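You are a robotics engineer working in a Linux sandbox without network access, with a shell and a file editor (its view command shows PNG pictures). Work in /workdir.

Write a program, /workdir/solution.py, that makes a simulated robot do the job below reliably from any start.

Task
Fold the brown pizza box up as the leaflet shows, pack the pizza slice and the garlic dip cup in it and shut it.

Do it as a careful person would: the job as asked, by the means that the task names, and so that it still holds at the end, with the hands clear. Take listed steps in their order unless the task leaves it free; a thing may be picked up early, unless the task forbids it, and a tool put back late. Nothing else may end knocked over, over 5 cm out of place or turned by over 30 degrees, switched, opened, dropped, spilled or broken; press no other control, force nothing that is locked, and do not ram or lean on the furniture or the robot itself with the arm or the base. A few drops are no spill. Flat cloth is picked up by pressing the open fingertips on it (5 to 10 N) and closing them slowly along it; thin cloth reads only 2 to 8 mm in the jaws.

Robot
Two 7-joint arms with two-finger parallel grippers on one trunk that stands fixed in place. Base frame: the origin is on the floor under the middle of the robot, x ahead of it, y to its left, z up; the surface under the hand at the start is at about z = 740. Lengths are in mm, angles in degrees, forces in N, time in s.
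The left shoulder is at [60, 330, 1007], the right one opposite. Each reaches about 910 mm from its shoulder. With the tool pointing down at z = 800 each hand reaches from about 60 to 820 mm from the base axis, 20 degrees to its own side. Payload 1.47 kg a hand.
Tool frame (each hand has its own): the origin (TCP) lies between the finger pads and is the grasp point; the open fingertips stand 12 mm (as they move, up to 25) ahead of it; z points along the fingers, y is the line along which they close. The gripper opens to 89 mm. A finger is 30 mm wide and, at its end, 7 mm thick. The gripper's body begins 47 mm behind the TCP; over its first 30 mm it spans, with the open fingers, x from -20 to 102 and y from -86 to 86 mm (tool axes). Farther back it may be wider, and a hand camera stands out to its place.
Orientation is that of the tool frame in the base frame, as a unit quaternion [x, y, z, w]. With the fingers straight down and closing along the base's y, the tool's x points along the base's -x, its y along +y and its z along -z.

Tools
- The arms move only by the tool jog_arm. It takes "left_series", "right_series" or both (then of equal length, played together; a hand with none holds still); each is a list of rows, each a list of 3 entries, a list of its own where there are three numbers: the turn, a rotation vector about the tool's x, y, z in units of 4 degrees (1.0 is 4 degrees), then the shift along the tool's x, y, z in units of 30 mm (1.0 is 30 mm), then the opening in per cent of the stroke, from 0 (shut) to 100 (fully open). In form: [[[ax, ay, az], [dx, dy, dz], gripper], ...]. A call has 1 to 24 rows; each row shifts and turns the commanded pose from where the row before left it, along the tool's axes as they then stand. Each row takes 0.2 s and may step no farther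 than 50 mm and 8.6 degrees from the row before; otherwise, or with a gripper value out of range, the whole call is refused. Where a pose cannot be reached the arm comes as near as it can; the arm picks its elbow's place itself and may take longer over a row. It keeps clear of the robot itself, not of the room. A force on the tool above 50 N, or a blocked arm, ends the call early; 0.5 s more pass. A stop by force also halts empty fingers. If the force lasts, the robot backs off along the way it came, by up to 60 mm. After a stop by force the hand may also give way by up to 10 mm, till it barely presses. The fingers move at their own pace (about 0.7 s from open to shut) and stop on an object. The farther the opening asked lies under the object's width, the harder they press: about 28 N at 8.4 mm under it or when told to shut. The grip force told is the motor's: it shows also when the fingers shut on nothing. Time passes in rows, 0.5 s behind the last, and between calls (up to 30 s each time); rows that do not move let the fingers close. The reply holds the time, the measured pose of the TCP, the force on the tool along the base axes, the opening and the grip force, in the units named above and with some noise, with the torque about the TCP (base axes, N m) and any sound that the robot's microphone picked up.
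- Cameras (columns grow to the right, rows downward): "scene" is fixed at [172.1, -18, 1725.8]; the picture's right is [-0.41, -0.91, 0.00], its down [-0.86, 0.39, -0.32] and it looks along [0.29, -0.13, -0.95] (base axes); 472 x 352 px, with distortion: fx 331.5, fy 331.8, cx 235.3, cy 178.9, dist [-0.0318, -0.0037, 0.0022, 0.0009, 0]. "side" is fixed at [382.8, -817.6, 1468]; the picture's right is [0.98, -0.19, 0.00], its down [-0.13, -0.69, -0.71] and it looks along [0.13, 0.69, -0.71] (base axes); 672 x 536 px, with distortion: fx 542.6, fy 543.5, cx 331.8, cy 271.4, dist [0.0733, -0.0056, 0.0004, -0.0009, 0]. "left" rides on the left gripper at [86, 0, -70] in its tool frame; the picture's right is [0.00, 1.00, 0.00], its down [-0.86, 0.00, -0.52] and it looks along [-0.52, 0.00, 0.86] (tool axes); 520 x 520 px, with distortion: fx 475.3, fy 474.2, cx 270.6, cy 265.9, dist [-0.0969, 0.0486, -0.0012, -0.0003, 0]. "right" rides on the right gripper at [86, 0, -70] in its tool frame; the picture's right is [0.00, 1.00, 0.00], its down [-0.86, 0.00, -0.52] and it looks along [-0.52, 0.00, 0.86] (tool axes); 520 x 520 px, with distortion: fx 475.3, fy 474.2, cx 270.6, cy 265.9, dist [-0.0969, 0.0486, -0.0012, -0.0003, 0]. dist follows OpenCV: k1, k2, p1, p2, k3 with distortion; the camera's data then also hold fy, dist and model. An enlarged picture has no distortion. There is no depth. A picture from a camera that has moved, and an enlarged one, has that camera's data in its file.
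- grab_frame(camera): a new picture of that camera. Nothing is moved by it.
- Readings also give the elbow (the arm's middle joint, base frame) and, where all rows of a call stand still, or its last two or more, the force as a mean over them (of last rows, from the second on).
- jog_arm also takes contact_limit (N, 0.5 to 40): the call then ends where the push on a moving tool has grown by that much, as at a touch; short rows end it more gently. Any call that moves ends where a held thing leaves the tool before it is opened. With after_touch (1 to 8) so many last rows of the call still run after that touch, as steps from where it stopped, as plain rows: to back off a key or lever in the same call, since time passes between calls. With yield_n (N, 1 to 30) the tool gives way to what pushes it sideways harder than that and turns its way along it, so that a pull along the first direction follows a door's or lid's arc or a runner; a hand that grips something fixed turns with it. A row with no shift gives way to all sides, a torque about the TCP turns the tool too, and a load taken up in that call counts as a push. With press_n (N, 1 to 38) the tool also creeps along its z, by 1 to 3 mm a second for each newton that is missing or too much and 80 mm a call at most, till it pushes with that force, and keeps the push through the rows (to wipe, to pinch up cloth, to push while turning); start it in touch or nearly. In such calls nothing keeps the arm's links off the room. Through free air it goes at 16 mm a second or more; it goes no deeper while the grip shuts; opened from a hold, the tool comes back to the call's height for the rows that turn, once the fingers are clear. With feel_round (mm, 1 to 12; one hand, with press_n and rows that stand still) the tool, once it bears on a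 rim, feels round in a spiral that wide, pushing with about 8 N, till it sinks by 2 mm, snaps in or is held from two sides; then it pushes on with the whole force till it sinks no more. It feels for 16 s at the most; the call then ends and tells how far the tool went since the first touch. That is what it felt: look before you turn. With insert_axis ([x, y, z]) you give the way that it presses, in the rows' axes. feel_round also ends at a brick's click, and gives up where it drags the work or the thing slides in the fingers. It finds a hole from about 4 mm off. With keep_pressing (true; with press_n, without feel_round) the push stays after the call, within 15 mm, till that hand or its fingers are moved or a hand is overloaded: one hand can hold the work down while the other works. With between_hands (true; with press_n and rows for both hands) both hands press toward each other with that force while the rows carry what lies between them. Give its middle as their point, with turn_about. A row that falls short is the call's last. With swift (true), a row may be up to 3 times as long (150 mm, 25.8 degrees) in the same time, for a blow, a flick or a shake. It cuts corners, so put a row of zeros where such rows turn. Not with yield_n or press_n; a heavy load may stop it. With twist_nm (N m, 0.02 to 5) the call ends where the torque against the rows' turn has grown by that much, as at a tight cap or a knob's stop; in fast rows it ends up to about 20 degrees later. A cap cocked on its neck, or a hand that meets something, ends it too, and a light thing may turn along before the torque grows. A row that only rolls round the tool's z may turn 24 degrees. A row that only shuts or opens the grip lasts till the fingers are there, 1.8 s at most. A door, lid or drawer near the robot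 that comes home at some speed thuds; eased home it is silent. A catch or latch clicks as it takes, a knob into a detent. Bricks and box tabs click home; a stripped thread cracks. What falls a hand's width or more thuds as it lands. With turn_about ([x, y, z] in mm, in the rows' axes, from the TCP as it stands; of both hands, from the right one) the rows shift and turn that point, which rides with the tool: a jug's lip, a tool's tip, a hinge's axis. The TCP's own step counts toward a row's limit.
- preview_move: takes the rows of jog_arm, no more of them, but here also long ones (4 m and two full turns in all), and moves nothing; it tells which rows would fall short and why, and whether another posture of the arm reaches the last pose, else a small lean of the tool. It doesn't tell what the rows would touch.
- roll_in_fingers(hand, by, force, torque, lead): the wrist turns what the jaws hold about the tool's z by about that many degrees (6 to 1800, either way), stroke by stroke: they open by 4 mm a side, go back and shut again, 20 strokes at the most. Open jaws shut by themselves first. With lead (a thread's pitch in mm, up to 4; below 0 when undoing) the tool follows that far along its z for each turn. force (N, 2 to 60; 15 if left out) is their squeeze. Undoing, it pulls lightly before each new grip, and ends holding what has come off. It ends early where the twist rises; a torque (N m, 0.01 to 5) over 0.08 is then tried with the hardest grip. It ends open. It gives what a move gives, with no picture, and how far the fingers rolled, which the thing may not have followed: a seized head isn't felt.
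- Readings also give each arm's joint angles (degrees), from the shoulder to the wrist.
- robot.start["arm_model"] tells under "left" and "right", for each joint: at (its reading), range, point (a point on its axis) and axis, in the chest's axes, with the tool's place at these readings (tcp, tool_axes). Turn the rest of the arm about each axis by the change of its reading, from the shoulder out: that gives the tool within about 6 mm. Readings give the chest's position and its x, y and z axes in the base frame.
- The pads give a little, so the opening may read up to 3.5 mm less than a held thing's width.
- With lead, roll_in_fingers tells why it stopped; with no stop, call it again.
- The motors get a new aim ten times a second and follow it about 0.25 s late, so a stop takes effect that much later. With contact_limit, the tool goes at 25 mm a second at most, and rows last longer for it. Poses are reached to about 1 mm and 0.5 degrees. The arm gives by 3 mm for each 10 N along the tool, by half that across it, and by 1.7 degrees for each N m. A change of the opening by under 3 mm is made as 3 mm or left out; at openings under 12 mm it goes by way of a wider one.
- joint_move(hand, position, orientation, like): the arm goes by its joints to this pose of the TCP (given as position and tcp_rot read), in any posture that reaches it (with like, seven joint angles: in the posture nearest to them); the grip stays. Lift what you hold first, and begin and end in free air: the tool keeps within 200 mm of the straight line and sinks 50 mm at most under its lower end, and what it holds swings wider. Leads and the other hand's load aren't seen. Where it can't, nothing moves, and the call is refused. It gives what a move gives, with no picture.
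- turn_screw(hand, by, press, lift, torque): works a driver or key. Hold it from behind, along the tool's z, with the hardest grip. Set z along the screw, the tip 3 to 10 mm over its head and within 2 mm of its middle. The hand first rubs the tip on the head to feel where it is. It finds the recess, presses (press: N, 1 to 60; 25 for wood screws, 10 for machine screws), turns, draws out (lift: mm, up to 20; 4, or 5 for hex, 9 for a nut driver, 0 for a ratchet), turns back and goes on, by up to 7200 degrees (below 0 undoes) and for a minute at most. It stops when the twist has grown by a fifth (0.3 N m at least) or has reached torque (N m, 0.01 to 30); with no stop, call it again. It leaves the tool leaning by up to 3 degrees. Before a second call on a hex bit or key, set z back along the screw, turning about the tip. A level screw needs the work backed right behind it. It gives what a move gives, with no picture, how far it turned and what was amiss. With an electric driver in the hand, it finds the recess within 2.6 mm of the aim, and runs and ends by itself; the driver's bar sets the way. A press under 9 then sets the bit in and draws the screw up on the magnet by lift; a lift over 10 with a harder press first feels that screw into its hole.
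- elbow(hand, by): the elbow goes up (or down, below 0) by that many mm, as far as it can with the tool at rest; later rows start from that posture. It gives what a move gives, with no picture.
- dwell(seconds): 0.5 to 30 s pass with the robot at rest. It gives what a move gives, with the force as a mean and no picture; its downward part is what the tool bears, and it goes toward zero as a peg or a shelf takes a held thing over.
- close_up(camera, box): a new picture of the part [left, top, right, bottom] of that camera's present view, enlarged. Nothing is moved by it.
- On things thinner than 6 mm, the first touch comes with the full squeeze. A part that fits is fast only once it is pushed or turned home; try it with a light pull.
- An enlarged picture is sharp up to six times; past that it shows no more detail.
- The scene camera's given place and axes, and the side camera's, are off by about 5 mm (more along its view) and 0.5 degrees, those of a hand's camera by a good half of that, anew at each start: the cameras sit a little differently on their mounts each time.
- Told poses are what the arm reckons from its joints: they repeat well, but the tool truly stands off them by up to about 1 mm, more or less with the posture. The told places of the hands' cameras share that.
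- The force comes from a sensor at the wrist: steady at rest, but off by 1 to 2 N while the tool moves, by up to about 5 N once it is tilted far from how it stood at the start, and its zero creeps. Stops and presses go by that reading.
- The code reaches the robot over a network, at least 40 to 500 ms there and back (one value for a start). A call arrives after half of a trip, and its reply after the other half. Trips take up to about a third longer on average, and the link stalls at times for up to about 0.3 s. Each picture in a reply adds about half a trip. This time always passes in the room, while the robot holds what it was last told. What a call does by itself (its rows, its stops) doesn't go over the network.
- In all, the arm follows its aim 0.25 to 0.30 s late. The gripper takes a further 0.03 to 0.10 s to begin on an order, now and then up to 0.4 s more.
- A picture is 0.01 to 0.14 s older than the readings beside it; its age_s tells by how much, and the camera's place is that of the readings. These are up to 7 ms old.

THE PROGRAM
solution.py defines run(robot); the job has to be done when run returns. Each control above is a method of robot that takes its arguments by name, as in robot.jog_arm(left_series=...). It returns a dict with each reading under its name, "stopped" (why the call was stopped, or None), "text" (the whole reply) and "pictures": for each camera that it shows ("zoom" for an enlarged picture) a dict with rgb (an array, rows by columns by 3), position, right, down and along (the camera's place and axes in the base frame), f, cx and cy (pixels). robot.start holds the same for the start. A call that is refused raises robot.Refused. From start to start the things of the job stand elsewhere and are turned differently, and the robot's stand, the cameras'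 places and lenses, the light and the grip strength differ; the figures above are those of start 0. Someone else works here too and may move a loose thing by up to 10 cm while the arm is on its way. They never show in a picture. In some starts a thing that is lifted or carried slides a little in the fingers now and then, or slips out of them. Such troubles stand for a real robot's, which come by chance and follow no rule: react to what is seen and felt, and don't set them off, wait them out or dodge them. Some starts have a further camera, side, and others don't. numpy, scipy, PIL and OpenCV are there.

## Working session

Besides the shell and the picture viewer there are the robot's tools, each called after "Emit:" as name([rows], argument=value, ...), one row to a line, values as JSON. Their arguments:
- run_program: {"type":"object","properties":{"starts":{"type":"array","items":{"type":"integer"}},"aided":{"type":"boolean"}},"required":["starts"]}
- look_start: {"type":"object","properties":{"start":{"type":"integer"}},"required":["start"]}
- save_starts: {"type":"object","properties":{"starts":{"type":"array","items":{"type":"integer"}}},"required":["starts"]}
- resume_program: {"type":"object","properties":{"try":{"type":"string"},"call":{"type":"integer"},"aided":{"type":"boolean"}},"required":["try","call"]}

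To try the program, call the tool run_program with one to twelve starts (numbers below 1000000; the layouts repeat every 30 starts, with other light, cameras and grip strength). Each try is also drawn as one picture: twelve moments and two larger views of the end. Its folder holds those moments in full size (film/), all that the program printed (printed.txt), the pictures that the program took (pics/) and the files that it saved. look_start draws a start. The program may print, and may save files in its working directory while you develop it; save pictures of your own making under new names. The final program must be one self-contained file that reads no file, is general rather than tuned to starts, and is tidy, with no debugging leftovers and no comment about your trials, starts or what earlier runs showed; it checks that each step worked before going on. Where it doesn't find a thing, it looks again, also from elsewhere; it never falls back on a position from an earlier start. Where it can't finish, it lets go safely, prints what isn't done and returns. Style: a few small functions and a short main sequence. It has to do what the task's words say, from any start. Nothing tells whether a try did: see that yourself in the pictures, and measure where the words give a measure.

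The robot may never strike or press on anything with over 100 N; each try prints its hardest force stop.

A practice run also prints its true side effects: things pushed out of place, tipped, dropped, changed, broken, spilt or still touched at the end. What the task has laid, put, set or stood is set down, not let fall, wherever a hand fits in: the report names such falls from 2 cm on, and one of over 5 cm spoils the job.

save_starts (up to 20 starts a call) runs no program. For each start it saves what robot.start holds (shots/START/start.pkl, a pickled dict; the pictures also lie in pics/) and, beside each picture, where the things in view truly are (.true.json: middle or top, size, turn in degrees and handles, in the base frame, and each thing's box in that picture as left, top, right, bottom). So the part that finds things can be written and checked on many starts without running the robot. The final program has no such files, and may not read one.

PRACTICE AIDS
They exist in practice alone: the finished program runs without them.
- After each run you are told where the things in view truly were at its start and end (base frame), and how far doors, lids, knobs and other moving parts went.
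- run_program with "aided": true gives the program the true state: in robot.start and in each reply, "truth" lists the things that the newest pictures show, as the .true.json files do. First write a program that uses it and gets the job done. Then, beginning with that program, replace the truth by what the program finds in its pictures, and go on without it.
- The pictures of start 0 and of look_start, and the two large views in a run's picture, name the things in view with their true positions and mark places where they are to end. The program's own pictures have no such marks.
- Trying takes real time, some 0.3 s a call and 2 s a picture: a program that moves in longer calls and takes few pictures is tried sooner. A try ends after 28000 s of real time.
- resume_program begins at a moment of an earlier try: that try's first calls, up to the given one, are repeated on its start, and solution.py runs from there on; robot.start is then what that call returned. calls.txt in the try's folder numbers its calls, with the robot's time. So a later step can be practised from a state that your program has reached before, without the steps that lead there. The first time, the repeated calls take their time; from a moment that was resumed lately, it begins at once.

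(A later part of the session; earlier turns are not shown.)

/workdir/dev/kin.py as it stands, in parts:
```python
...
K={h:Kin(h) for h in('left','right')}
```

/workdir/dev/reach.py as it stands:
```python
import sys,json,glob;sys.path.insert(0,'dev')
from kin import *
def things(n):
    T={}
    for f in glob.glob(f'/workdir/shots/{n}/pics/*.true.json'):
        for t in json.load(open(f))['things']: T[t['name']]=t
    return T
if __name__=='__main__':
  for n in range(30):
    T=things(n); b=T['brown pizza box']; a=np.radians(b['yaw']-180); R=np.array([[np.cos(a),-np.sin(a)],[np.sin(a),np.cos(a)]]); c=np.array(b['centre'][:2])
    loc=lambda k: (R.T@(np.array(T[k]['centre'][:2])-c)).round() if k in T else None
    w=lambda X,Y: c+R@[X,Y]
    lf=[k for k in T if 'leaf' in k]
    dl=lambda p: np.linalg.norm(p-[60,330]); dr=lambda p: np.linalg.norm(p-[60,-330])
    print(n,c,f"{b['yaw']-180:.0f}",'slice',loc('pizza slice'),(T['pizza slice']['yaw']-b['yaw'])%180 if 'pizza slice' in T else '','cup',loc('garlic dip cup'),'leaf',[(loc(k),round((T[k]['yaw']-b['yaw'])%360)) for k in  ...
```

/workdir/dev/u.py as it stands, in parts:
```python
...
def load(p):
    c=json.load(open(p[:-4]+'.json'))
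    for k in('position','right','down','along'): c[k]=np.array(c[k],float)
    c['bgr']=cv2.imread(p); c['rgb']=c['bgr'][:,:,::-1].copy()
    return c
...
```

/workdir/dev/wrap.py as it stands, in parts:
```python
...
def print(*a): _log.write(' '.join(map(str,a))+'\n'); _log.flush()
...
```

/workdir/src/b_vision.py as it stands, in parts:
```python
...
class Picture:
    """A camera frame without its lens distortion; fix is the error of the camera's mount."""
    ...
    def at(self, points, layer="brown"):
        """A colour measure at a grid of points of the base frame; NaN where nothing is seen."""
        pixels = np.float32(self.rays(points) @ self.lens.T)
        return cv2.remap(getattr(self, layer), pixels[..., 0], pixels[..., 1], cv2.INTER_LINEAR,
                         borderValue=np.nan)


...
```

```bash
cd /workdir; cat runs/041_start13/q.txt | awk '{print $1,$2,$3,$4,$5,$6,$7,$8,$9,$10}' | tail -32 | cut -c1-110; cat runs/041_start13/printed.txt | tail -20; cat dev/kin.py dev/mock2.py dev/mock.py
```

```text
112 jog_arm [49.7, 11.4, -10.8, 145.8, -105.5, -22.1, 59.9] [109.3,
113 jog_arm [55.2, 24.5, -17.9, 124.0, -118.0, -29.8, 76.6] [109.3,
114 dwell [55.2, 24.5, -17.8, 124.0, -118.0, -29.7, 76.5] [109.3,
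115 jog_arm [58.0, 13.2, -22.6, 129.0, -129.7, -32.9, 85.9] [109.3,
116 jog_arm [49.1, 13.9, -28.6, 113.7, -133.1, -51.2, 83.5] [109.2,
117 grab_frame [49.1, 13.9, -28.6, 113.7, -133.1, -51.2, 83.5] [109.2,
118 jog_arm [49.2, 13.7, -28.5, 114.0, -133.1, -51.0, 83.5] [109.2,
119 grab_frame [49.2, 13.7, -28.5, 114.0, -133.1, -51.0, 83.5] [109.2,
120 jog_arm [37.3, 55.8, -26.8, 72.2, -124.2, -58.1, 81.8] [109.2,
121 jog_arm [47.0, 46.8, -25.5, 87.8, -123.5, -49.4, 82.9] [109.2,
122 dwell [47.0, 46.7, -25.5, 87.9, -123.5, -49.3, 82.9] [109.2,
123 jog_arm [45.4, 40.8, -28.7, 89.9, -126.8, -54.5, 82.3] [109.2,
124 jog_arm [51.0, 14.2, -30.8, 113.8, -132.3, -51.8, 82.8] [109.2,
125 grab_frame [51.0, 14.2, -30.8, 113.8, -132.3, -51.8, 82.8] [109.2,
126 jog_arm [117.1, 90.1, -114.3, 119.5, -100.3, -80.0, 175.5] [109.2,
127 grab_frame [117.1, 90.1, -114.3, 119.5, -100.3, -80.0, 175.5] [109.2,
128 jog_arm [108.4, 85.3, -94.2, 122.4, -89.2, -72.1, 165.1] [109.2,
129 jog_arm [108.3, 86.3, -90.3, 123.0, -86.1, -69.3, 164.4] [109.2,
130 jog_arm [108.4, 87.2, -89.8, 123.1, -85.0, -69.4, 164.4] [109.2,
131 jog_arm [108.2, 87.2, -89.7, 121.6, -85.7, -69.2, 165.9] [109.2,
132 jog_arm [108.2, 87.2, -89.7, 121.3, -86.0, -69.1, 166.3] [109.2,
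133 jog_arm [108.0, 87.1, -89.7, 120.8, -86.4, -69.2, 166.5] [109.2,
134 jog_arm [107.9, 86.5, -90.5, 120.3, -87.6, -69.7, 166.8] [109.1,
135 jog_arm [107.9, 86.0, -91.4, 119.7, -88.8, -70.1, 167.5] [109.1,
136 jog_arm [107.7, 85.4, -92.1, 118.7, -90.0, -70.6, 168.4] [109.1,
137 jog_arm [107.7, 85.2, -92.8, 117.6, -91.0, -71.0, 169.5] [109.1,
138 jog_arm [107.5, 85.8, -93.8, 116.4, -91.2, -72.2, 170.5] [109.1,
139 jog_arm [107.4, 85.6, -94.3, 115.1, -92.0, -72.5, 171.7] [109.1,
140 jog_arm [108.5, 86.4, -90.0, 123.1, -85.8, -69.3, 164.8] [109.1,
141 jog_arm [109.1, 85.7, -93.1, 118.7, -89.9, -71.0, 170.2] [109.1,
142 jog_arm [108.9, 86.1, -93.1, 118.2, -91.5, -71.3, 170.8] [109.1,
143 jog_arm [105.4, 95.3, -104.2, 110.6, -88.5, -85.4, 176.1] [108.6,
import pickle,numpy as np
from scipy.spatial.transform import Rotation as Rot
from scipy.optimize import least_squares
np.set_printoptions(precision=1,suppress=True,linewidth=200)
_m=pickle.load(open('/workdir/shots/0/start.pkl','rb'))['arm_model']
def rod(a,t):
    K=np.array([[0,-a[2],a[1]],[a[2],0,-a[0]],[-a[1],a[0],0]]); return np.eye(3)+np.sin(t)*K+(1-np.cos(t))*K@K
class Kin:
    def __init__(s,h):
        m=_m[h]; s.h=h; s.at=np.array(m['at']); s.rng=np.array(m['range']); s.pt=np.array(m['point'])+[0,0,1007]; s.ax=np.array(m['axis']); s.ax/=np.linalg.norm(s.ax,axis=1)[:,None]
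        s.T0=np.eye(4); s.T0[:3,3]=np.array(m['tcp'])+[0,0,1007]; s.T0[:3,:3]=Rot.from_matrix(np.array(m['tool_axes']).T).as_matrix()
    def fk(s,q,full=False):
        R=np.eye(3);p=np.zeros(3);P=[];Ax=[]
        for i in range(7):
            P.append(R@s.pt[i]+p);Ax.append(R@s.ax[i])
            r=rod(s.ax[i],np.radians(q[i]-s.at[i])); p=R@(s.pt[i]-r@s.pt[i])+p; R=R@r
        T=np.eye(4);T[:3,:3]=R@s.T0[:3,:3];T[:3,3]=R@s.T0[:3,3]+p
        return (T,np.array(P),np.array(Ax)) if full else T
    def ik(s,T,q0,n=60,margin=2):
        q=np.array(q0,float)
        for _ in range(n):
            F,P,Ax=s.fk(q,True); e=np.r_[T[:3,3]-F[:3,3],200*Rot.from_matrix(T[:3,:3]@F[:3,:3].T).as_rotvec()]
            if np.linalg.norm(e)<0.2: break
            J=np.vstack([np.cross(Ax,F[:3,3]-P).T,200*Ax.T]); free=np.ones(7)
            for _ in range(3):
                Jf=J*free; d=np.degrees(Jf.T@np.linalg.solve(Jf@Jf.T+100*np.eye(6),e)); d*=min(1,15/max(abs(d).max(),1e-9))
                bad=((q+d<s.rng[:,0]+margin)|(q+d>s.rng[:,1]-margin))&(free>0)
                if not bad.any(): break
                free[bad]=0
            q=np.clip(q+d,s.rng[:,0]+margin,s.rng[:,1]-margin)
        return q,np.linalg.norm(e)
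    def solve(s,T,tries=12,seed=0):
        rng=np.random.default_rng(seed); out=[]
        for k in range(tries):
            q0=np.array([50,0,0,110,0,60,0.])+rng.normal(size=7)*[30,20,30,15,50,30,90]
            q,e=s.ik(T,np.clip(q0,s.rng[:,0]+5,s.rng[:,1]-5))
            if e<1: out.append(q)
        return out
K={h:Kin(h) for h in('left','right')}
"""dry run of the new program: kinematics only, vision and touch faked"""
import sys;sys.path.insert(0,'/workdir/dev')
from mock import *
os.makedirs('/tmp/mock',exist_ok=True); os.chdir('/tmp/mock')
def dry(n,place=None,entry='run'):
    g={}; exec(compile(open('/workdir/solution.py').read(),'solution','exec'),g); m=Mock(n); b=[t for t in m.truth if t['name']=='brown pizza box'][0]
    T0=g['on_table'](*b['centre'][:2],b['yaw']-180) if place is None else g['on_table'](*place[:3]); st={'box':None,'k':0}
    def find_box(brown,flat):
        return T0 if st['box'] is None else st['rig'].box
    def best_place(brown,box,flat):
        st['box']=1
        if place is not None: return box if 'slots' in flat or len(place)<4 else g['on_table'](place[0],place[3],place[2])
        return g['on_table'](450,-115,0)
    def standing(*a): st['k']+=1; return 90 if st['k']%2==0 else 30
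    class Pic:
        def at(s,p,*a): return np.zeros(np.shape(p)[:-1])
    R=g['Rig']; mv=R.move
    def move(s,ways,**k):
        st['rig']=s
        try: r=mv(s,ways,**k)
        except g['Trouble'] as e: r=False
        s.heard='click click'
        return r or k.get('contact_limit') in(2,3,8)
    R.move=move; R.picture=lambda s,h:(s.call('dwell',seconds=0),Pic())[1]; w=R.width; R.width=lambda s,h:max(w(s,h),3)
    g.update(find_box=find_box,best_place=best_place,standing=standing,table_map=lambda p:None,fit_box=lambda p,box,*a:(box,999))
    g.update(st.get('extra',{})); 
    if 'MOCK' in g: g['MOCK'](g,m)
    g[entry](m); g['_log'].flush(); L=open('log.txt').read()
    if 'Traceback' in L: print(L[L.index('Traceback'):][:900])
    return m
if __name__=='__main__':
    for a in sys.argv[1:]:
        p=eval(a); m=dry(p) if isinstance(p,int) else dry(1,p)
        print(a,'calls',m.n,'time',round(m.t),'close',clearance(m) if not os.environ.get('FAST') else '','short',m.short)
"""Kinematic stand-in for the robot: catches crashes, joint limits and near collisions."""
import sys,json,glob,pickle,runpy,os;sys.path.insert(0,'/workdir/dev')
from kin import *
H=('left','right')
class Refused(Exception): pass
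class Mock:
    Refused=Refused
    def __init__(s,n):
        s.start=pickle.load(open(f'/workdir/shots/{n}/start.pkl','rb')); T={}
        for f in glob.glob(f'/workdir/shots/{n}/pics/*.true.json'):
            for t in json.load(open(f))['things']: T[t['name']]=t
        s.truth=s.start['truth']=list(T.values()); s.q={h:np.array(s.start[h+'_joint angles']) for h in H}
        s.cmd={h:K[h].fk(s.q[h]) for h in H}; s.g={h:100. for h in H}; s.t=0; s.n=0; s.hist=[]; s.short=[]
    def reply(s,text=''):
        s.n+=1; r={'stopped':None,'text':text,'time_s':round(s.t,1),'truth':s.truth,'pictures':{}}
        for h in H:
            T=K[h].fk(s.q[h]); r.update({h+'_position':T[:3,3].tolist(),h+'_tcp_rot':Rot.from_matrix(T[:3,:3]).as_quat().tolist(),h+'_wrist_force':[0,0,0],h+'_mean force':[0,0,0],h+'_torque':[0,0,0],h+'_grip_width':s.g[h]*.888,h+'_grip_force':0,h+'_joint angles':s.q[h].round(1).tolist()})
        return r
    def jog_arm(s,left_series=None,right_series=None,**kw):
        S={h:v for h,v in zip(H,(left_series,right_series)) if v}; n=len(next(iter(S.values()))); assert 1<=n<=24 and all(len(v)==n for v in S.values()); txt=''
        for i in range(n):
            for h,v in S.items():
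                a,d,g=v[i]; assert np.linalg.norm(a)*4<=8.6 or (abs(a[0])+abs(a[1])+np.linalg.norm(d)<1e-6 and abs(a[2])<=6); assert np.linalg.norm(d)*30<=50 and 0<=g<=100
                D=np.eye(4);D[:3,:3]=Rot.from_rotvec(np.radians(a)*4).as_matrix();D[:3,3]=np.array(d)*30; s.cmd[h]=s.cmd[h]@D; s.g[h]=g
                s.q[h],e=K[h].ik(s.cmd[h],s.q[h])
                if e>2: txt=f'{h} short by {e:.0f} q={s.q[h].round(0)}'
            s.t+=.2; s.hist.append((s.n+1,dict(s.q),dict(s.g)))
        s.t+=.5
        if txt: s.short.append((s.n+1,txt) if len(s.short)<2 else s.n+1)
        return s.reply(txt)
    def joint_move(s,hand,position,orientation,like=None):
        T=np.eye(4);T[:3,3]=position;T[:3,:3]=Rot.from_quat(orientation).as_matrix(); ref=np.array(like) if like else s.q[hand]
        Q=K[hand].solve(T); q,e=K[hand].ik(T,ref)
        if e<1: Q.append(q)
        if not Q: raise Refused('no way')
        s.q[hand]=min(Q,key=lambda q:np.abs(q-ref).sum()); s.cmd[hand]=T; s.t+=2; s.hist.append((s.n+1,dict(s.q),dict(s.g))); return s.reply()
    def dwell(s,seconds): s.t+=seconds; return s.reply()
    def elbow(s,hand,by): return s.reply()
    def grab_frame(s,camera): s.n+=1; return {'text':'','stopped':None,'truth':s.truth,'pictures':{camera:s.start['pictures'][camera]}}
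    def close_up(s,camera,box): s.n+=1; return {'text':'','stopped':None,'truth':s.truth,'pictures':{'zoom':s.start['pictures'][camera]}}
def boxpts(x,y,z,d=8):
    g=np.stack(np.meshgrid(*[np.linspace(a,b,max(2,int((b-a)/d)+2)) for a,b in(x,y,z)],indexing='ij'),-1); m=np.ones(g.shape[:3],bool); m[1:-1,1:-1,1:-1]=0; return g[m]
_t=np.linspace(0,2*np.pi,28); FIX=np.vstack([boxpts((-20,37),(-53,53),(-125,-47)),boxpts((75,112),(-22,22),(-105,-65)),boxpts((30,80),(-12,12),(-125,-100)),boxpts((-58,-30),(-15,15),(-122,-85))]+[np.c_[42*np.cos(_t),42*np.sin(_t),0*_t+z] for z in range(-270,-120,10)])
def handpts(T,g):
    w=g*.444; z=np.interp(g,[0,12,25,50,75,100],[24.3,25,25.2,23.7,19.4,12.5]); k=53+g*.33
    F=np.vstack([boxpts((-15,15),(w,w+6),(z-40,z),6),boxpts((-15,15),(w,(w+6+k)/2),(z-52,z-40)),boxpts((-15,15),(w,k),(-77,z-52))])
    return np.vstack([FIX,F,F*[1,-1,1]])@T[:3,:3].T+T[:3,3]
def clearance(m):
    from scipy.spatial import cKDTree
    best={}
    for n,q,g in m.hist[::2]:
        P={}
        for h in H:
            T,J,_=K[h].fk(q[h],True); P[h]=handpts(T,g[h]); P[h+'a']=np.vstack([np.linspace(J[3],J[4],12),np.linspace(J[4],J[6],4)])
        t=cKDTree(P['left']); d=min(t.query(P['right'],distance_upper_bound=60)[0].min(),t.query(P['righta'])[0].min()-48,cKDTree(P['right']).query(P['lefta'])[0].min()-48,np.linalg.norm(P['lefta'][:,None]-P['righta'],axis=2).min()-96)
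        best[n]=min(best.get(n,99),d)
    return {n:round(d) for n,d in best.items() if d<15}
if __name__=='__main__':
    os.makedirs('/tmp/mock',exist_ok=True); os.chdir('/tmp/mock')
    for n in sys.argv[1:]:
        m=Mock(int(n)); runpy.run_path('/workdir/solution.py')['run'](m); print('start',n,'calls',m.n,'time',round(m.t),'close',clearance(m) if not os.environ.get('FAST') else '','short',m.short)
```

View /workdir/pics/leaf.png

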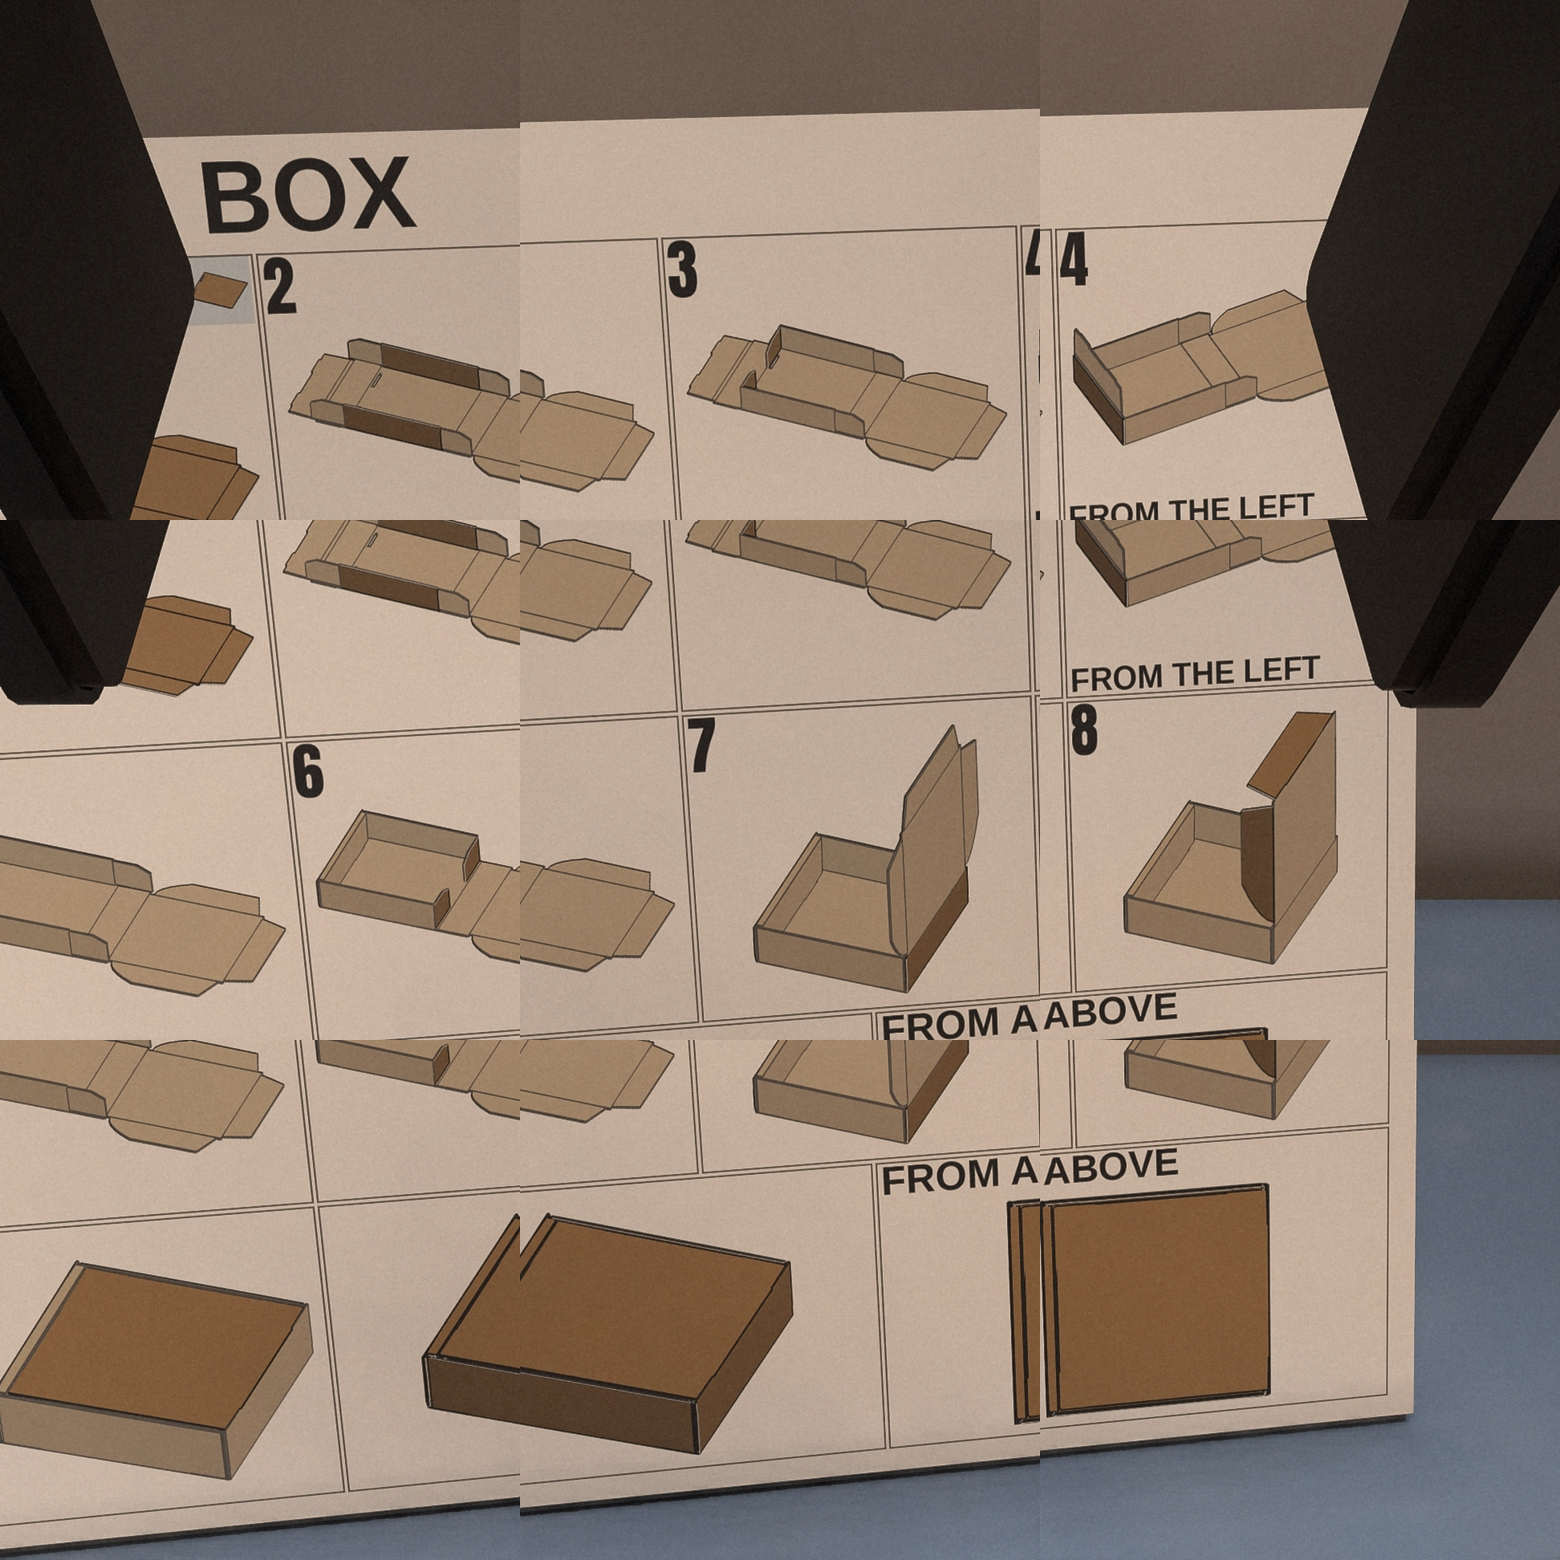

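View /workdir/runs/041_start13/film.png

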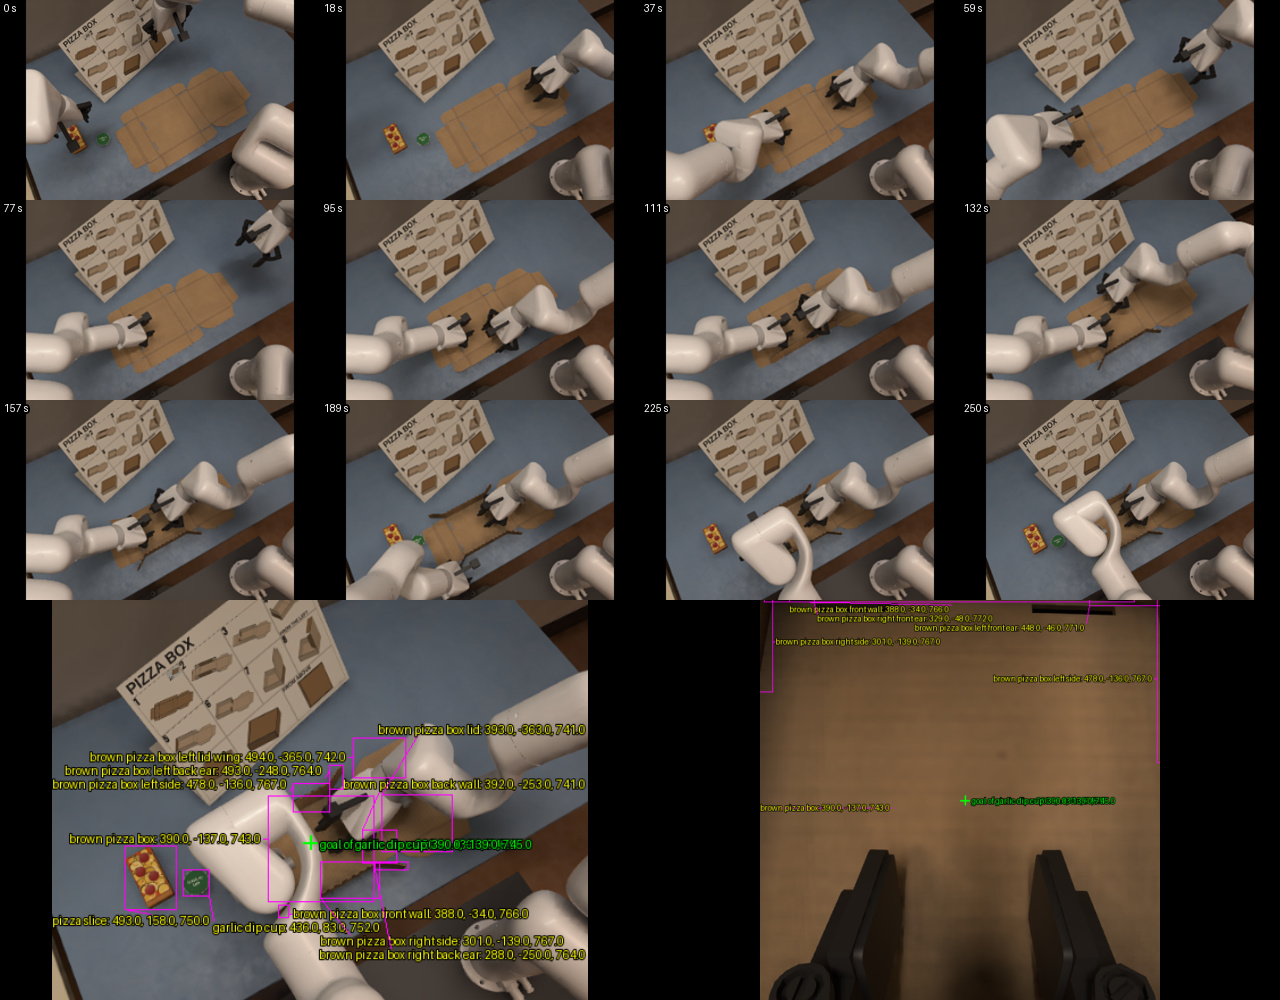

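```bash
cd /workdir; awk '{print}' runs/041_start13/q.txt | python3 -c "
import sys,re
last=None
for l in sys.stdin:
    n,c=l.split()[:2]; v=[eval(x) for x in re.findall(r'\[[^\]]*\]',l)]
    s=[round(a) for a in v[0]],[round(a) for a in v[1]]
    if last is None or max(abs(a-b) for x,y in zip(s,last) for a,b in zip(x,y))>14: print(n,c[:5],*s,[round(a) for a in v[2]],[round(a) for a in v[4]]); last=s
"; python3 -c "
import sys;sys.path.insert(0,'dev')
from kin import *
for h in K: print(h,K[h].rng.tolist()); print(K[h].pt.round(), K[h].ax.round(2))"; grep -A3 -i "true\|side eff" runs/041_start13/printed.txt | head
```

```text
0 start [26, -5, 3, 120, 0, 65, -151] [-61, 36, 86, 97, -37, 82, -151] [448, 114, 981] [584, -291, 1006]
1 jog_a [26, -5, 3, 94, 0, 91, -151] [-61, 36, 86, 97, -37, 82, -151] [448, 114, 1139] [584, -291, 1006]
2 joint [8, -1, -14, 80, 32, 103, -88] [-61, 36, 86, 97, -37, 82, -151] [500, 238, 1236] [584, -291, 1006]
4 jog_a [8, -1, -14, 80, 32, 103, -88] [-50, 32, 83, 72, -33, 102, -156] [500, 238, 1236] [584, -292, 1140]
5 joint [8, -1, -14, 80, 32, 103, -88] [32, 14, -69, 67, 44, 121, -110] [500, 238, 1236] [500, -368, 1236]
9 jog_a [8, -1, -14, 80, 32, 103, -88] [32, -32, -56, 136, 3, 74, -111] [500, 238, 1236] [373, -409, 966]
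11 jog_a [8, -1, -14, 80, 32, 103, -88] [63, -22, -93, 145, 16, 55, -130] [500, 238, 1236] [375, -379, 832]
12 jog_a [8, -1, -14, 80, 32, 103, -88] [80, -29, -112, 146, 10, 45, -129] [500, 238, 1236] [375, -379, 777]
14 jog_a [33, 20, 25, 125, 81, 13, -110] [82, -30, -114, 146, 8, 44, -129] [367, -145, 834] [375, -379, 770]
15 jog_a [32, 30, 26, 120, 96, 10, -129] [82, -30, -114, 146, 8, 44, -129] [367, -145, 779] [375, -379, 770]
21 jog_a [26, 9, 20, 130, 68, 25, -103] [90, -33, -111, 148, 11, 36, -121] [400, -88, 881] [403, -318, 770]
24 jog_a [26, 9, 20, 130, 68, 26, -103] [57, -28, -75, 146, 14, 53, -113] [400, -88, 881] [404, -319, 882]
26 jog_a [23, -9, 17, 111, 40, 55, -66] [57, -28, -75, 146, 14, 53, -113] [400, -90, 1136] [404, -319, 882]
27 joint [16, -1, -21, 80, 31, 103, -88] [57, -28, -75, 146, 14, 53, -113] [500, 238, 1236] [404, -319, 882]
29 jog_a [16, -1, -21, 80, 31, 103, -88] [45, -37, -49, 117, 13, 88, -89] [500, 238, 1236] [403, -320, 1138]
30 joint [16, -1, -21, 80, 31, 103, -88] [32, 14, -68, 67, 44, 121, -110] [500, 238, 1236] [500, -368, 1236]
34 jog_a [32, -10, 4, 140, 43, 38, -85] [36, -25, -62, 136, 7, 68, -115] [389, 13, 935] [393, -412, 936]
37 jog_a [-21, -34, 80, 144, 14, 28, 51] [-11, -56, -2, 181, 11, 25, -22] [352, -15, 905] [355, -385, 905]
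40 jog_a [32, 26, -26, 136, -92, -65, 25] [66, -46, -101, 130, 3, 71, -119] [388, 48, 880] [394, -427, 879]
43 jog_a [51, 13, -32, 115, -132, -52, 81] [52, -30, -82, 121, -3, 79, -115] [388, 33, 936] [400, -502, 966]
44 jog_a [44, 32, -16, 117, -95, -42, 51] [52, -30, -82, 121, -3, 79, -115] [390, -94, 834] [399, -502, 965]
46 jog_a [41, 40, -12, 119, -82, -42, 35] [52, -30, -82, 121, -3, 79, -115] [390, -94, 771] [399, -502, 965]
51 jog_a [41, 40, -12, 122, -76, -43, 28] [44, -34, -57, 144, 3, 60, -99] [388, -93, 770] [394, -322, 935]
53 jog_a [41, 40, -12, 122, -76, -43, 28] [79, -39, -78, 176, 23, 11, -112] [387, -93, 770] [293, -161, 795]
54 jog_a [41, 40, -12, 122, -76, -43, 28] [93, -41, -94, 174, 24, 3, -118] [387, -93, 770] [294, -162, 766]
64 jog_a [41, 40, -12, 122, -76, -43, 28] [54, -44, -52, 177, 17, 26, -97] [390, -93, 770] [288, -160, 850]
65 jog_a [41, 40, -12, 122, -76, -43, 28] [44, -33, -56, 144, 5, 61, -100] [390, -93, 770] [396, -322, 937]
67 jog_a [41, 40, -12, 122, -76, -43, 28] [95, -40, -94, 173, 28, 4, -121] [390, -93, 770] [297, -161, 764]
69 jog_a [41, 40, -12, 122, -76, -43, 28] [109, -35, -103, 154, 25, 18, -114] [390, -93, 770] [389, -157, 782]
71 jog_a [41, 40, -12, 122, -76, -43, 28] [88, -36, -85, 168, 25, 14, -114] [390, -93, 770] [330, -160, 795]
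72 jog_a [41, 40, -12, 122, -76, -43, 28] [65, -38, -60, 170, 22, 25, -104] [390, -93, 770] [319, -160, 845]
73 jog_a [41, 40, -12, 122, -76, -43, 28] [45, -31, -57, 143, 5, 61, -101] [390, -93, 770] [402, -322, 937]
77 jog_a [41, 40, -12, 122, -76, -43, 28] [129, -35, -120, 133, 24, 30, -108] [390, -93, 770] [492, -152, 796]
90 jog_a [40, 40, -12, 121, -78, -43, 29] [44, -30, -56, 143, 7, 60, -103] [386, -93, 770] [402, -324, 935]
92 jog_a [40, 40, -12, 121, -78, -43, 29] [132, -39, -124, 134, 25, 25, -112] [386, -93, 770] [489, -157, 763]
93 jog_a [40, 40, -12, 121, -78, -43, 29] [112, -29, -104, 148, 34, 26, -116] [386, -93, 770] [421, -159, 801]
98 jog_a [40, 40, -12, 121, -78, -43, 29] [41, -32, -54, 145, 6, 60, -102] [386, -93, 770] [392, -325, 936]
102 jog_a [44, 26, -15, 114, -105, -43, 63] [41, -32, -54, 145, 6, 60, -102] [384, -96, 881] [393, -325, 936]
103 jog_a [46, 13, -27, 115, -134, -51, 82] [50, -25, -82, 121, 2, 79, -120] [388, 32, 936] [397, -506, 966]
104 jog_a [46, 13, -27, 115, -134, -52, 82] [85, -24, -83, 154, 41, 34, -124] [387, 32, 936] [391, -184, 832]
105 jog_a [46, 13, -27, 115, -134, -52, 82] [107, -31, -106, 153, 41, 24, -131] [387, 32, 936] [392, -184, 778]
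112 jog_a [50, 11, -11, 146, -106, -22, 60] [109, -33, -109, 153, 40, 23, -131] [239, -7, 792] [392, -184, 770]
113 jog_a [55, 24, -18, 124, -118, -30, 77] [109, -33, -109, 153, 40, 23, -131] [310, -52, 792] [392, -184, 770]
116 jog_a [49, 14, -29, 114, -133, -51, 84] [109, -33, -109, 153, 40, 23, -131] [388, 22, 936] [392, -184, 770]
120 jog_a [37, 56, -27, 72, -124, -58, 82] [109, -33, -109, 153, 40, 23, -131] [535, -2, 791] [392, -184, 770]
121 jog_a [47, 47, -26, 88, -124, -49, 83] [109, -33, -109, 153, 40, 23, -131] [464, -50, 792] [392, -184, 770]
124 jog_a [51, 14, -31, 114, -132, -52, 83] [109, -33, -109, 153, 40, 23, -131] [387, 22, 936] [392, -184, 770]
126 jog_a [117, 90, -114, 120, -100, -80, 176] [109, -33, -109, 153, 40, 23, -131] [350, -6, 916] [392, -184, 770]
128 jog_a [108, 85, -94, 122, -89, -72, 165] [109, -33, -109, 153, 40, 23, -131] [384, 18, 793] [392, -184, 770]
left [[-175.0, 175.0], [-116.0, 118.0], [-175.0, 175.0], [-3.0, 181.0], [-175.0, 175.0], [-95.0, 178.0], [-175.0, 175.0]]
[[  60.  330. 1007.]
 [  60.  330. 1007.]
 [  24.  367. 1295.]
 [  69.  343. 1304.]
 [ 376.  174. 1283.]
 [ 376.  174. 1283.]
 [ 442.  136. 1186.]] [[ 0.   0.  -1. ]
 [ 0.7  0.7  0. ]
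 [ 0.1 -0.1 -1. ]
 [ 0.5  0.9 -0.1]
 [-0.8  0.5  0.3]
 [ 0.5  0.9  0. ]
 [-0.   0.   1. ]]
right [[-175.0, 175.0], [-116.0, 118.0], [-175.0, 175.0], [-3.0, 181.0], [-175.0, 175.0], [-95.0, 178.0], [-175.0, 175.0]]
[[  60. -330. 1007.]
 [  60. -330. 1007.]
 [  44. -464. 1267.]
 [  87. -439. 1283.]
 [ 369. -230. 1299.]
 [ 369. -230. 1299.]
 [ 426. -180. 1202.]] [[ 0.   0.   1. ]
 [-1.   0.1  0. ]
 [-0.1 -0.5  0.9]
 [-0.6  0.7  0.3]
 [ 0.7  0.7 -0.2]
 [-0.7  0.8 -0. ]
 [ 0.  -0.  -1. ]]
```

View /workdir/runs/041_start13/map_10.png

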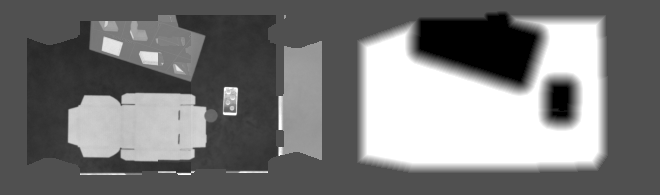

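```bash
cd /workdir; for s in 0 10; do tail -6 runs/041_start$s/q.txt | python3 -c "
import sys,re
for l in sys.stdin:
    n,c=l.split()[:2]; v=[eval(x) for x in re.findall(r'\[[^\]]*\]',l)]; print(n,c,[round(a) for a in v[0]],v[2],v[3],v[4])"; tail -4 runs/041_start$s/calls.txt | cut -c1-300; done; ls runs/041_start0/pics | head; cat dev/vt1.py; cat shots/0/pics/000_left.true.json | head -c 1500
```

```text
15 jog_arm [38, 50, -8, 81, 53, 65, -124] [513.0, -118.8, 777.5] [-0.426, 0.837, -0.156, -0.307] [377.1, -309.3, 770.0]
16 jog_arm [38, 51, -8, 80, 53, 64, -124] [513.5, -118.7, 770.7] [-0.426, 0.837, -0.156, -0.307] [377.1, -309.3, 770.0]
17 jog_arm [38, 51, -7, 80, 53, 64, -124] [513.7, -118.9, 770.3] [-0.425, 0.837, -0.157, -0.308] [377.3, -309.4, 769.4]
18 jog_arm [44, 35, -2, 110, 81, 30, -121] [474.1, -120.8, 770.0] [-0.652, 0.674, -0.248, -0.244] [464.9, -348.6, 769.4]
19 jog_arm [44, 34, -1, 111, 82, 29, -120] [468.1, -119.3, 770.1] [0.664, -0.663, 0.245, 0.245] [469.9, -351.7, 769.6]
20 jog_arm [44, 34, -2, 111, 80, 30, -117] [467.9, -119.1, 771.5] [0.667, -0.664, 0.236, 0.244] [470.9, -352.9, 769.8]
17 29.1 s jog_arm
18 34.6 s jog_arm
19 35.6 s jog_arm
20 37.0 s jog_arm
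40 jog_arm [28, 41, 3, 99, 65, 34, -111] [576.9, -63.0, 775.2] [0.682, -0.648, 0.245, 0.234] [589.2, -300.5, 770.3]
41 jog_arm [28, 41, 4, 99, 65, 34, -111] [576.9, -62.9, 769.3] [0.682, -0.648, 0.245, 0.234] [589.2, -300.5, 770.3]
42 jog_arm [28, 42, 4, 99, 65, 34, -112] [577.2, -63.0, 768.8] [0.681, -0.648, 0.247, 0.235] [589.4, -300.4, 769.9]
43 jog_arm [28, 39, 6, 104, 67, 31, -115] [545.3, -75.3, 768.7] [-0.663, 0.667, -0.246, -0.236] [545.0, -313.4, 769.5]
44 jog_arm [28, 39, 6, 103, 66, 32, -114] [545.0, -76.0, 769.6] [0.666, -0.664, 0.241, 0.241] [544.8, -313.5, 769.4]
45 jog_arm [28, 37, 6, 104, 64, 33, -111] [544.2, -76.2, 788.9] [0.665, -0.664, 0.241, 0.242] [544.8, -313.5, 769.4]
42 70.0 s jog_arm
43 72.3 s jog_arm
44 73.8 s jog_arm
45 74.7 s jog_arm
000_left.json
000_left.png
000_right.json
000_right.png
000_scene.json
000_scene.png
000_side.json
000_side.png
008_left.json
008_left.png
import sys,pickle,time;sys.path.insert(0,'dev')
from reach import things
exec(open('src/a_geometry.py').read()+open('src/b_vision.py').read())
np.set_printoptions(precision=2,suppress=True,linewidth=200)
flat=list(PANELS); R=[]
for n in range(30):
    s=pickle.load(open(f'shots/{n}/start.pkl','rb')); b=things(n)['brown pizza box']; T=on_table(*b['centre'][:2],b['yaw']-180)
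    fx={h:np.zeros(6) for h in HANDS}
    P=[Picture(s['pictures'][h],fx[h]) for h in HANDS]; t=time.time()
    box=find_box(table_map(P+[Picture(s['pictures']['scene'],np.zeros(6))]),flat); t1=time.time()-t
    if box is None: print(n,'none'); continue
    e0=inv(T)@box
    box,k=fit_box(P,box,flat,(15,8,4,2),list(fx.values())); e=inv(T)@box
    print(n,e0[:2,3],rotvec(e0)[2].round(1),e[:2,3],rotvec(e)[2].round(1),k,fx['left'],fx['right'],round(t1,1),round(time.time()-t,1))
    for p in P:
        r,pt,nm=find_edges(p,box,flat,3); g=((apply(inv(box),p.land(r,TABLE+pt[:,2]))-pt)*nm).sum(1); R.append(np.c_[pt,nm[:,:2],g])
R=np.vstack(R); np.save('/tmp/res.npy',R)
R[:,3]*=np.sign(R[:,0]); R[:,0]=abs(R[:,0])
for name,shape in list(PANELS.items())+[('slot',SLOT)]:
    for a,b in zip(np.array(shape),np.roll(shape,-1,0)):
        L=norm(b-a); w=(b-a)/L; d=R[:,:2]-a; t=d@w; m=(abs(d@[w[1],-w[0]])<.05)&(t>0)&(t<L)
        if m.sum()>10:
            f=lambda k: f"{np.median(R[k,5]):5.2f}" if k.any() else '  -  '
            print(name,a,b,m.sum(),f(m&(t<L/3)),f(m&(t>2*L/3)),'| top',f(m&(R[:,2]>0)),'bottom',f(m&(R[:,2]==0)),'sd',R[m,5].std().round(2))
{"time_s": 0.0, "things": [{"name": "brown pizza box", "centre": [490.0, -152.0, 741.0], "size": [173.0, 183.0, 3.0], "yaw": 144.0, "tilt": 0, "foot_top_z": [740.0, 743.0], "box": [-6, 112, 67, 299]}, {"name": "pizza slice", "centre": [671.0, 59.0, 750.0], "size": [54.0, 110.0, 20.0], "yaw": -93.0, "tilt": 0, "foot_top_z": [740.0, 760.0], "box": [160, 300, 220, 395]}, {"name": "brown pizza box inside", "top": [489.0, -154.0, 743.0], "size": [146.0, 146.0], "yaw": 144.0}, {"name": "garlic dip cup", "centre": [447.0, 171.0, 752.0], "size": [48.0, 48.0, 24.0], "yaw": -176.0, "tilt": 0, "foot_top_z": [740.0, 764.0], "box": [284, 93, 350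, 160]}, {"name": "brown pizza box back wall", "centre": [423.0, -246.0, 741.0], "moves": "turns", "axis": [-0.81, 0.58, 0.0], "pivot": [437.0, -227.0, 741.0], "now": -0.0, "shut_open": [90.0, 0.0]}, {"name": "brown pizza box right front ear", "centre": [469.0, 8.0, 741.0], "handles": [[486.0, 24.0, 741.0]], "moves": "turns", "axis": [0.81, -0.58, 0.0], "pivot": [451.0, -16.0, 741.0], "now": -0.0, "shut_open": [90.0, 0.0], "box": [63, 104, 149, 191]}, {"name": "brown pizza box right back ear", "centre": [333.0, -181.0, 741.0], "handles": [[325.0, -201.0, 741.0]], "moves": "turns", "axis": [-0.81, 0.58, 0.0], "pivot": [349.0, -159.0, 741.0], "now": 0.0, "shut_open": [90.0, 0.0]}, {"name": "brown pizza box right side", "centre": [400.0, -88.0, 741.0], "moves": "turns", "axis": [0.58, 0.81, 0.0], "pivot": [420.0, -102.0, 741.0], "now": 0.0, "shut_open
```

```bash
cd /workdir; cat dev/reach.py | head -8; cat > dev/vt2.py <<'E'
import sys,pickle,time;sys.path.insert(0,'dev')
from reach import things
exec(open('src/a_geometry.py').read()+open('src/b_vision.py').read())
np.set_printoptions(precision=2,suppress=True,linewidth=200)
tiles=[]
for n in range(30):
    s=pickle.load(open(f'shots/{n}/start.pkl','rb')); T=things(n); o=f'{n:2d}'
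    P=Picture(s['pictures']['left'],np.zeros(6)); rgb=s['pictures']['left']['rgb']
    P.rb=np.log((rgb[...,0]+4.)/(rgb[...,2]+4.)).astype('f4')
    for name,r in(('garlic dip cup',20),('pizza slice',22),('brown pizza box',50)):
        if name not in T: o+=' none'; continue
        c=np.array(T[name]['centre']); c[2]=T[name]['foot_top_z'][1]; g=np.stack(np.meshgrid(np.arange(-r,r,1.),np.arange(-r,r,1.),[0],indexing='ij'),-1)[:,:,0]; m=norm(g,axis=2)<r
        a,b=P.at(g+c,'green')[m],P.at(g+c,'rb')[m]
        o+=f" | {name[:6]} "+(f"g{np.nanpercentile(a,[15,50,85])} b{np.nanpercentile(b,[15,50,85])}" if np.isfinite(a).mean()>.5 else '-')
    t=P.rb<.0; o+=f" | table g{np.nanpercentile(P.green[t],[50,99])} b{np.nanpercentile(P.rb[t],50):.2f}"
    print(o, [round(v) for k in('garlic dip cup','pizza slice') if k in T for v in T[k]['centre'][:2]], T.get('pizza slice',{}).get('yaw'))
E
python3 dev/vt2.py 2>/dev/null | sed -E 's/  +/ /g; s/\[ /[/g; s/ \]/]/g; s/0\./\./g'
```

```text
import sys,json,glob;sys.path.insert(0,'dev')
from kin import *
def things(n):
    T={}
    for f in glob.glob(f'/workdir/shots/{n}/pics/*.true.json'):
        for t in json.load(open(f))['things']: T[t['name']]=t
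    return T
if __name__=='__main__':
 0 | garlic g[.2 .44 .54] b[.04 .08 .21] | pizza g[-.42 .13 .26] b[.94 1.24 1.52] | brown - | table g[-.02 -.01] b-.11 [447, 171, 671, 59] -93.0
 1 | garlic g[.32 .64 .67] b[-.06 -.03 .1] | pizza g[-.45 .17 .29] b[.94 1.29 1.68] | brown - | table g[-.01 .06] b-.12 [530, 166, 629, 47] 4.0
 2 | garlic g[.26 .62 .66] b[-.06 -.04 .14] | pizza g[-.43 .15 .28] b[.98 1.24 1.47] | brown - | table g[-.01 -.] b-.12 [598, -4, 547, 105] -133.0
 3 | garlic g[.18 .39 .49] b[.02 .06 .14] | pizza g[-.43 .13 .28] b[.88 1.19 1.48] | brown - | table g[-.01 .] b-.13 [389, 4, 549, 148] -11.0
 4 | garlic g[.27 .64 .66] b[-.08 -.06 .06] | pizza g[-.43 .16 .29] b[.91 1.18 1.41] | brown - | table g[. .57] b-.13 [502, 82, 548, 257] 53.0
 5 | garlic - | pizza - | brown - | table g[-.02 -.01] b-.21 [407, 78, 702, 68] 36.0
 6 | garlic g[.23 .54 .58] b[.04 .08 .22] | pizza g[-.47 .14 .27] b[.98 1.31 1.59] | brown - | table g[-.03 -.01] b-.10 [412, 248, 576, 300] 146.0
 7 | garlic g[.25 .56 .61] b[-.17 -.14 .01] | pizza g[-.45 .16 .28] b[.82 1.13 1.4] | brown - | table g[-. .56] b-.25 [461, 267, 632, 328] -101.0
 8 | garlic g[.17 .58 .64] b[-.08 -.05 .1] | pizza g[-.38 .18 .29] b[.86 1.1 1.38] | brown - | table g[.01 .59] b-.17 [488, 259, 538, 156] 108.0
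 9 | garlic g[.25 .61 .65] b[-.19 -.16 .01] | pizza g[-.44 .15 .27] b[.71 1.07 1.39] | brown - | table g[-.01 .59] b-.24 [510, 240, 679, 131] -132.0
10 | garlic g[.27 .63 .67] b[-.05 -.01 .12] | pizza g[-.41 .18 .31] b[.91 1.21 1.47] | brown - | table g[.02 .05] b-.11 [476, 120, 577, 204] 7.0
11 | garlic g[.13 .26 .37] b[.14 .17 .23] | pizza g[-.42 .16 .28] b[1.06 1.28 1.49] | brown - | table g[-.01 -.] b-.07 [413, 119, 543, 119] 18.0
12 | garlic g[.15 .27 .39] b[.06 .1 .16] | pizza g[-.42 .15 .28] b[.96 1.2 1.4] | brown - | table g[-.02 -.01] b-.14 [404, 149, 573, 193] -77.0
13 | garlic g[.22 .44 .55] b[. .04 .16] | pizza g[-.42 .17 .29] b[1.01 1.26 1.47] | brown - | table g[-.01 .] b-.14 [434, 63, 493, 158] 92.0
14 | garlic - | pizza g[-.46 .14 .27] b[.93 1.33 1.71] | brown - | table g[-.01 .01] b-.14 [382, 245, 651, 331] -4.0
15 | garlic g[.25 .6 .63] b[-.06 -.03 .13] | pizza g[-.42 .18 .3] b[.88 1.21 1.51] | brown - | table g[. .04] b-.16 [412, 173, 549, 188] 13.0
16 | garlic - | pizza g[-.38 .16 .29] b[.95 1.16 1.44] | brown - | table g[-. .02] b-.14 [334, 21, 502, 76] 127.0
17 | garlic g[.14 .24 .36] b[.05 .09 .13] | pizza g[-.39 .17 .29] b[.79 1.13 1.35] | brown - | table g[.01 .01] b-.15 [374, 197, 537, 212] -137.0
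18 | garlic g[.25 .54 .6] b[-.11 -.07 .09] | pizza g[-.35 .15 .27] b[.77 1.03 1.22] | brown - | table g[-. .03] b-.19 [467, 281, 494, 156] 133.0
19 | garlic g[.26 .66 .71] b[-.18 -.14 .04] | pizza g[-.38 .17 .32] b[.88 1.13 1.4] | brown - | table g[.03 .06] b-.24 [536, 229, 528, 315] 83.0
20 | garlic g[.07 .1 .19] b[.17 .18 .21] | pizza g[-.44 .14 .27] b[1.02 1.27 1.53] | brown - | table g[-.02 -.01] b-.09 [363, 241, 546, 120] -83.0
21 | garlic - | pizza g[-.39 .17 .28] b[.8 1.05 1.2] | brown - | table g[-.01 .] b-.28 [337, 178, 467, 212] 87.0
22 | garlic g[.17 .32 .43] b[.07 .11 .2] | pizza g[-.44 .16 .28] b[.9 1.19 1.49] | brown - | table g[-.03 -.02] b-.12 [421, 157, 648, 172] 39.0
23 | garlic - | pizza g[-.36 .06 .26] b[.79 1. 1.29] | brown - | table g[. .02] b-.18 [441, 182, 540, 57] -127.0
24 | garlic g[.2 .51 .64] b[-.07 -.03 .12] | pizza g[-.35 .12 .22] b[.83 1.02 1.19] | brown - | table g[-.03 -.01] b-.13 [628, 233, 422, 181] 168.0
25 | garlic g[.15 .24 .34] b[.01 .04 .1] | pizza g[-.42 .16 .28] b[.89 1.13 1.33] | brown - | table g[-.01 -.] b-.21 [419, 87, 594, 136] 146.0
26 | garlic g[.29 .65 .67] b[-.15 -.12 .02] | pizza g[-.24 .01 .2] b[.57 .7 .88] | brown - | table g[.01 .06] b-.21 [536, 110, 365, 185] 151.0
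27 | garlic g[.21 .59 .66] b[-.11 -.07 .11] | pizza g[-.24 .15 .26] b[.91 1.15 1.54] | brown g[.04 .05 .05] b[.62 .63 .64] | table g[-.01 .1] b-.17 [488, 358, 727, 180] -34.0
28 | garlic g[.28 .63 .66] b[-.12 -.08 .07] | pizza g[-.37 .14 .25] b[.91 1.24 1.65] | brown g[.03 .03 .04] b[.61 .63 .64] | table g[-.03 .01] b-.16 [593, 333, 776, 80] -74.0
29 | garlic g[.25 .59 .64] b[-.08 -.06 .07] | pizza g[-.4 .16 .3] b[.79 1.06 1.39] | brown - | table g[-.02 -.01] b-.15 [679, 32, 541, 122] -45.0
```

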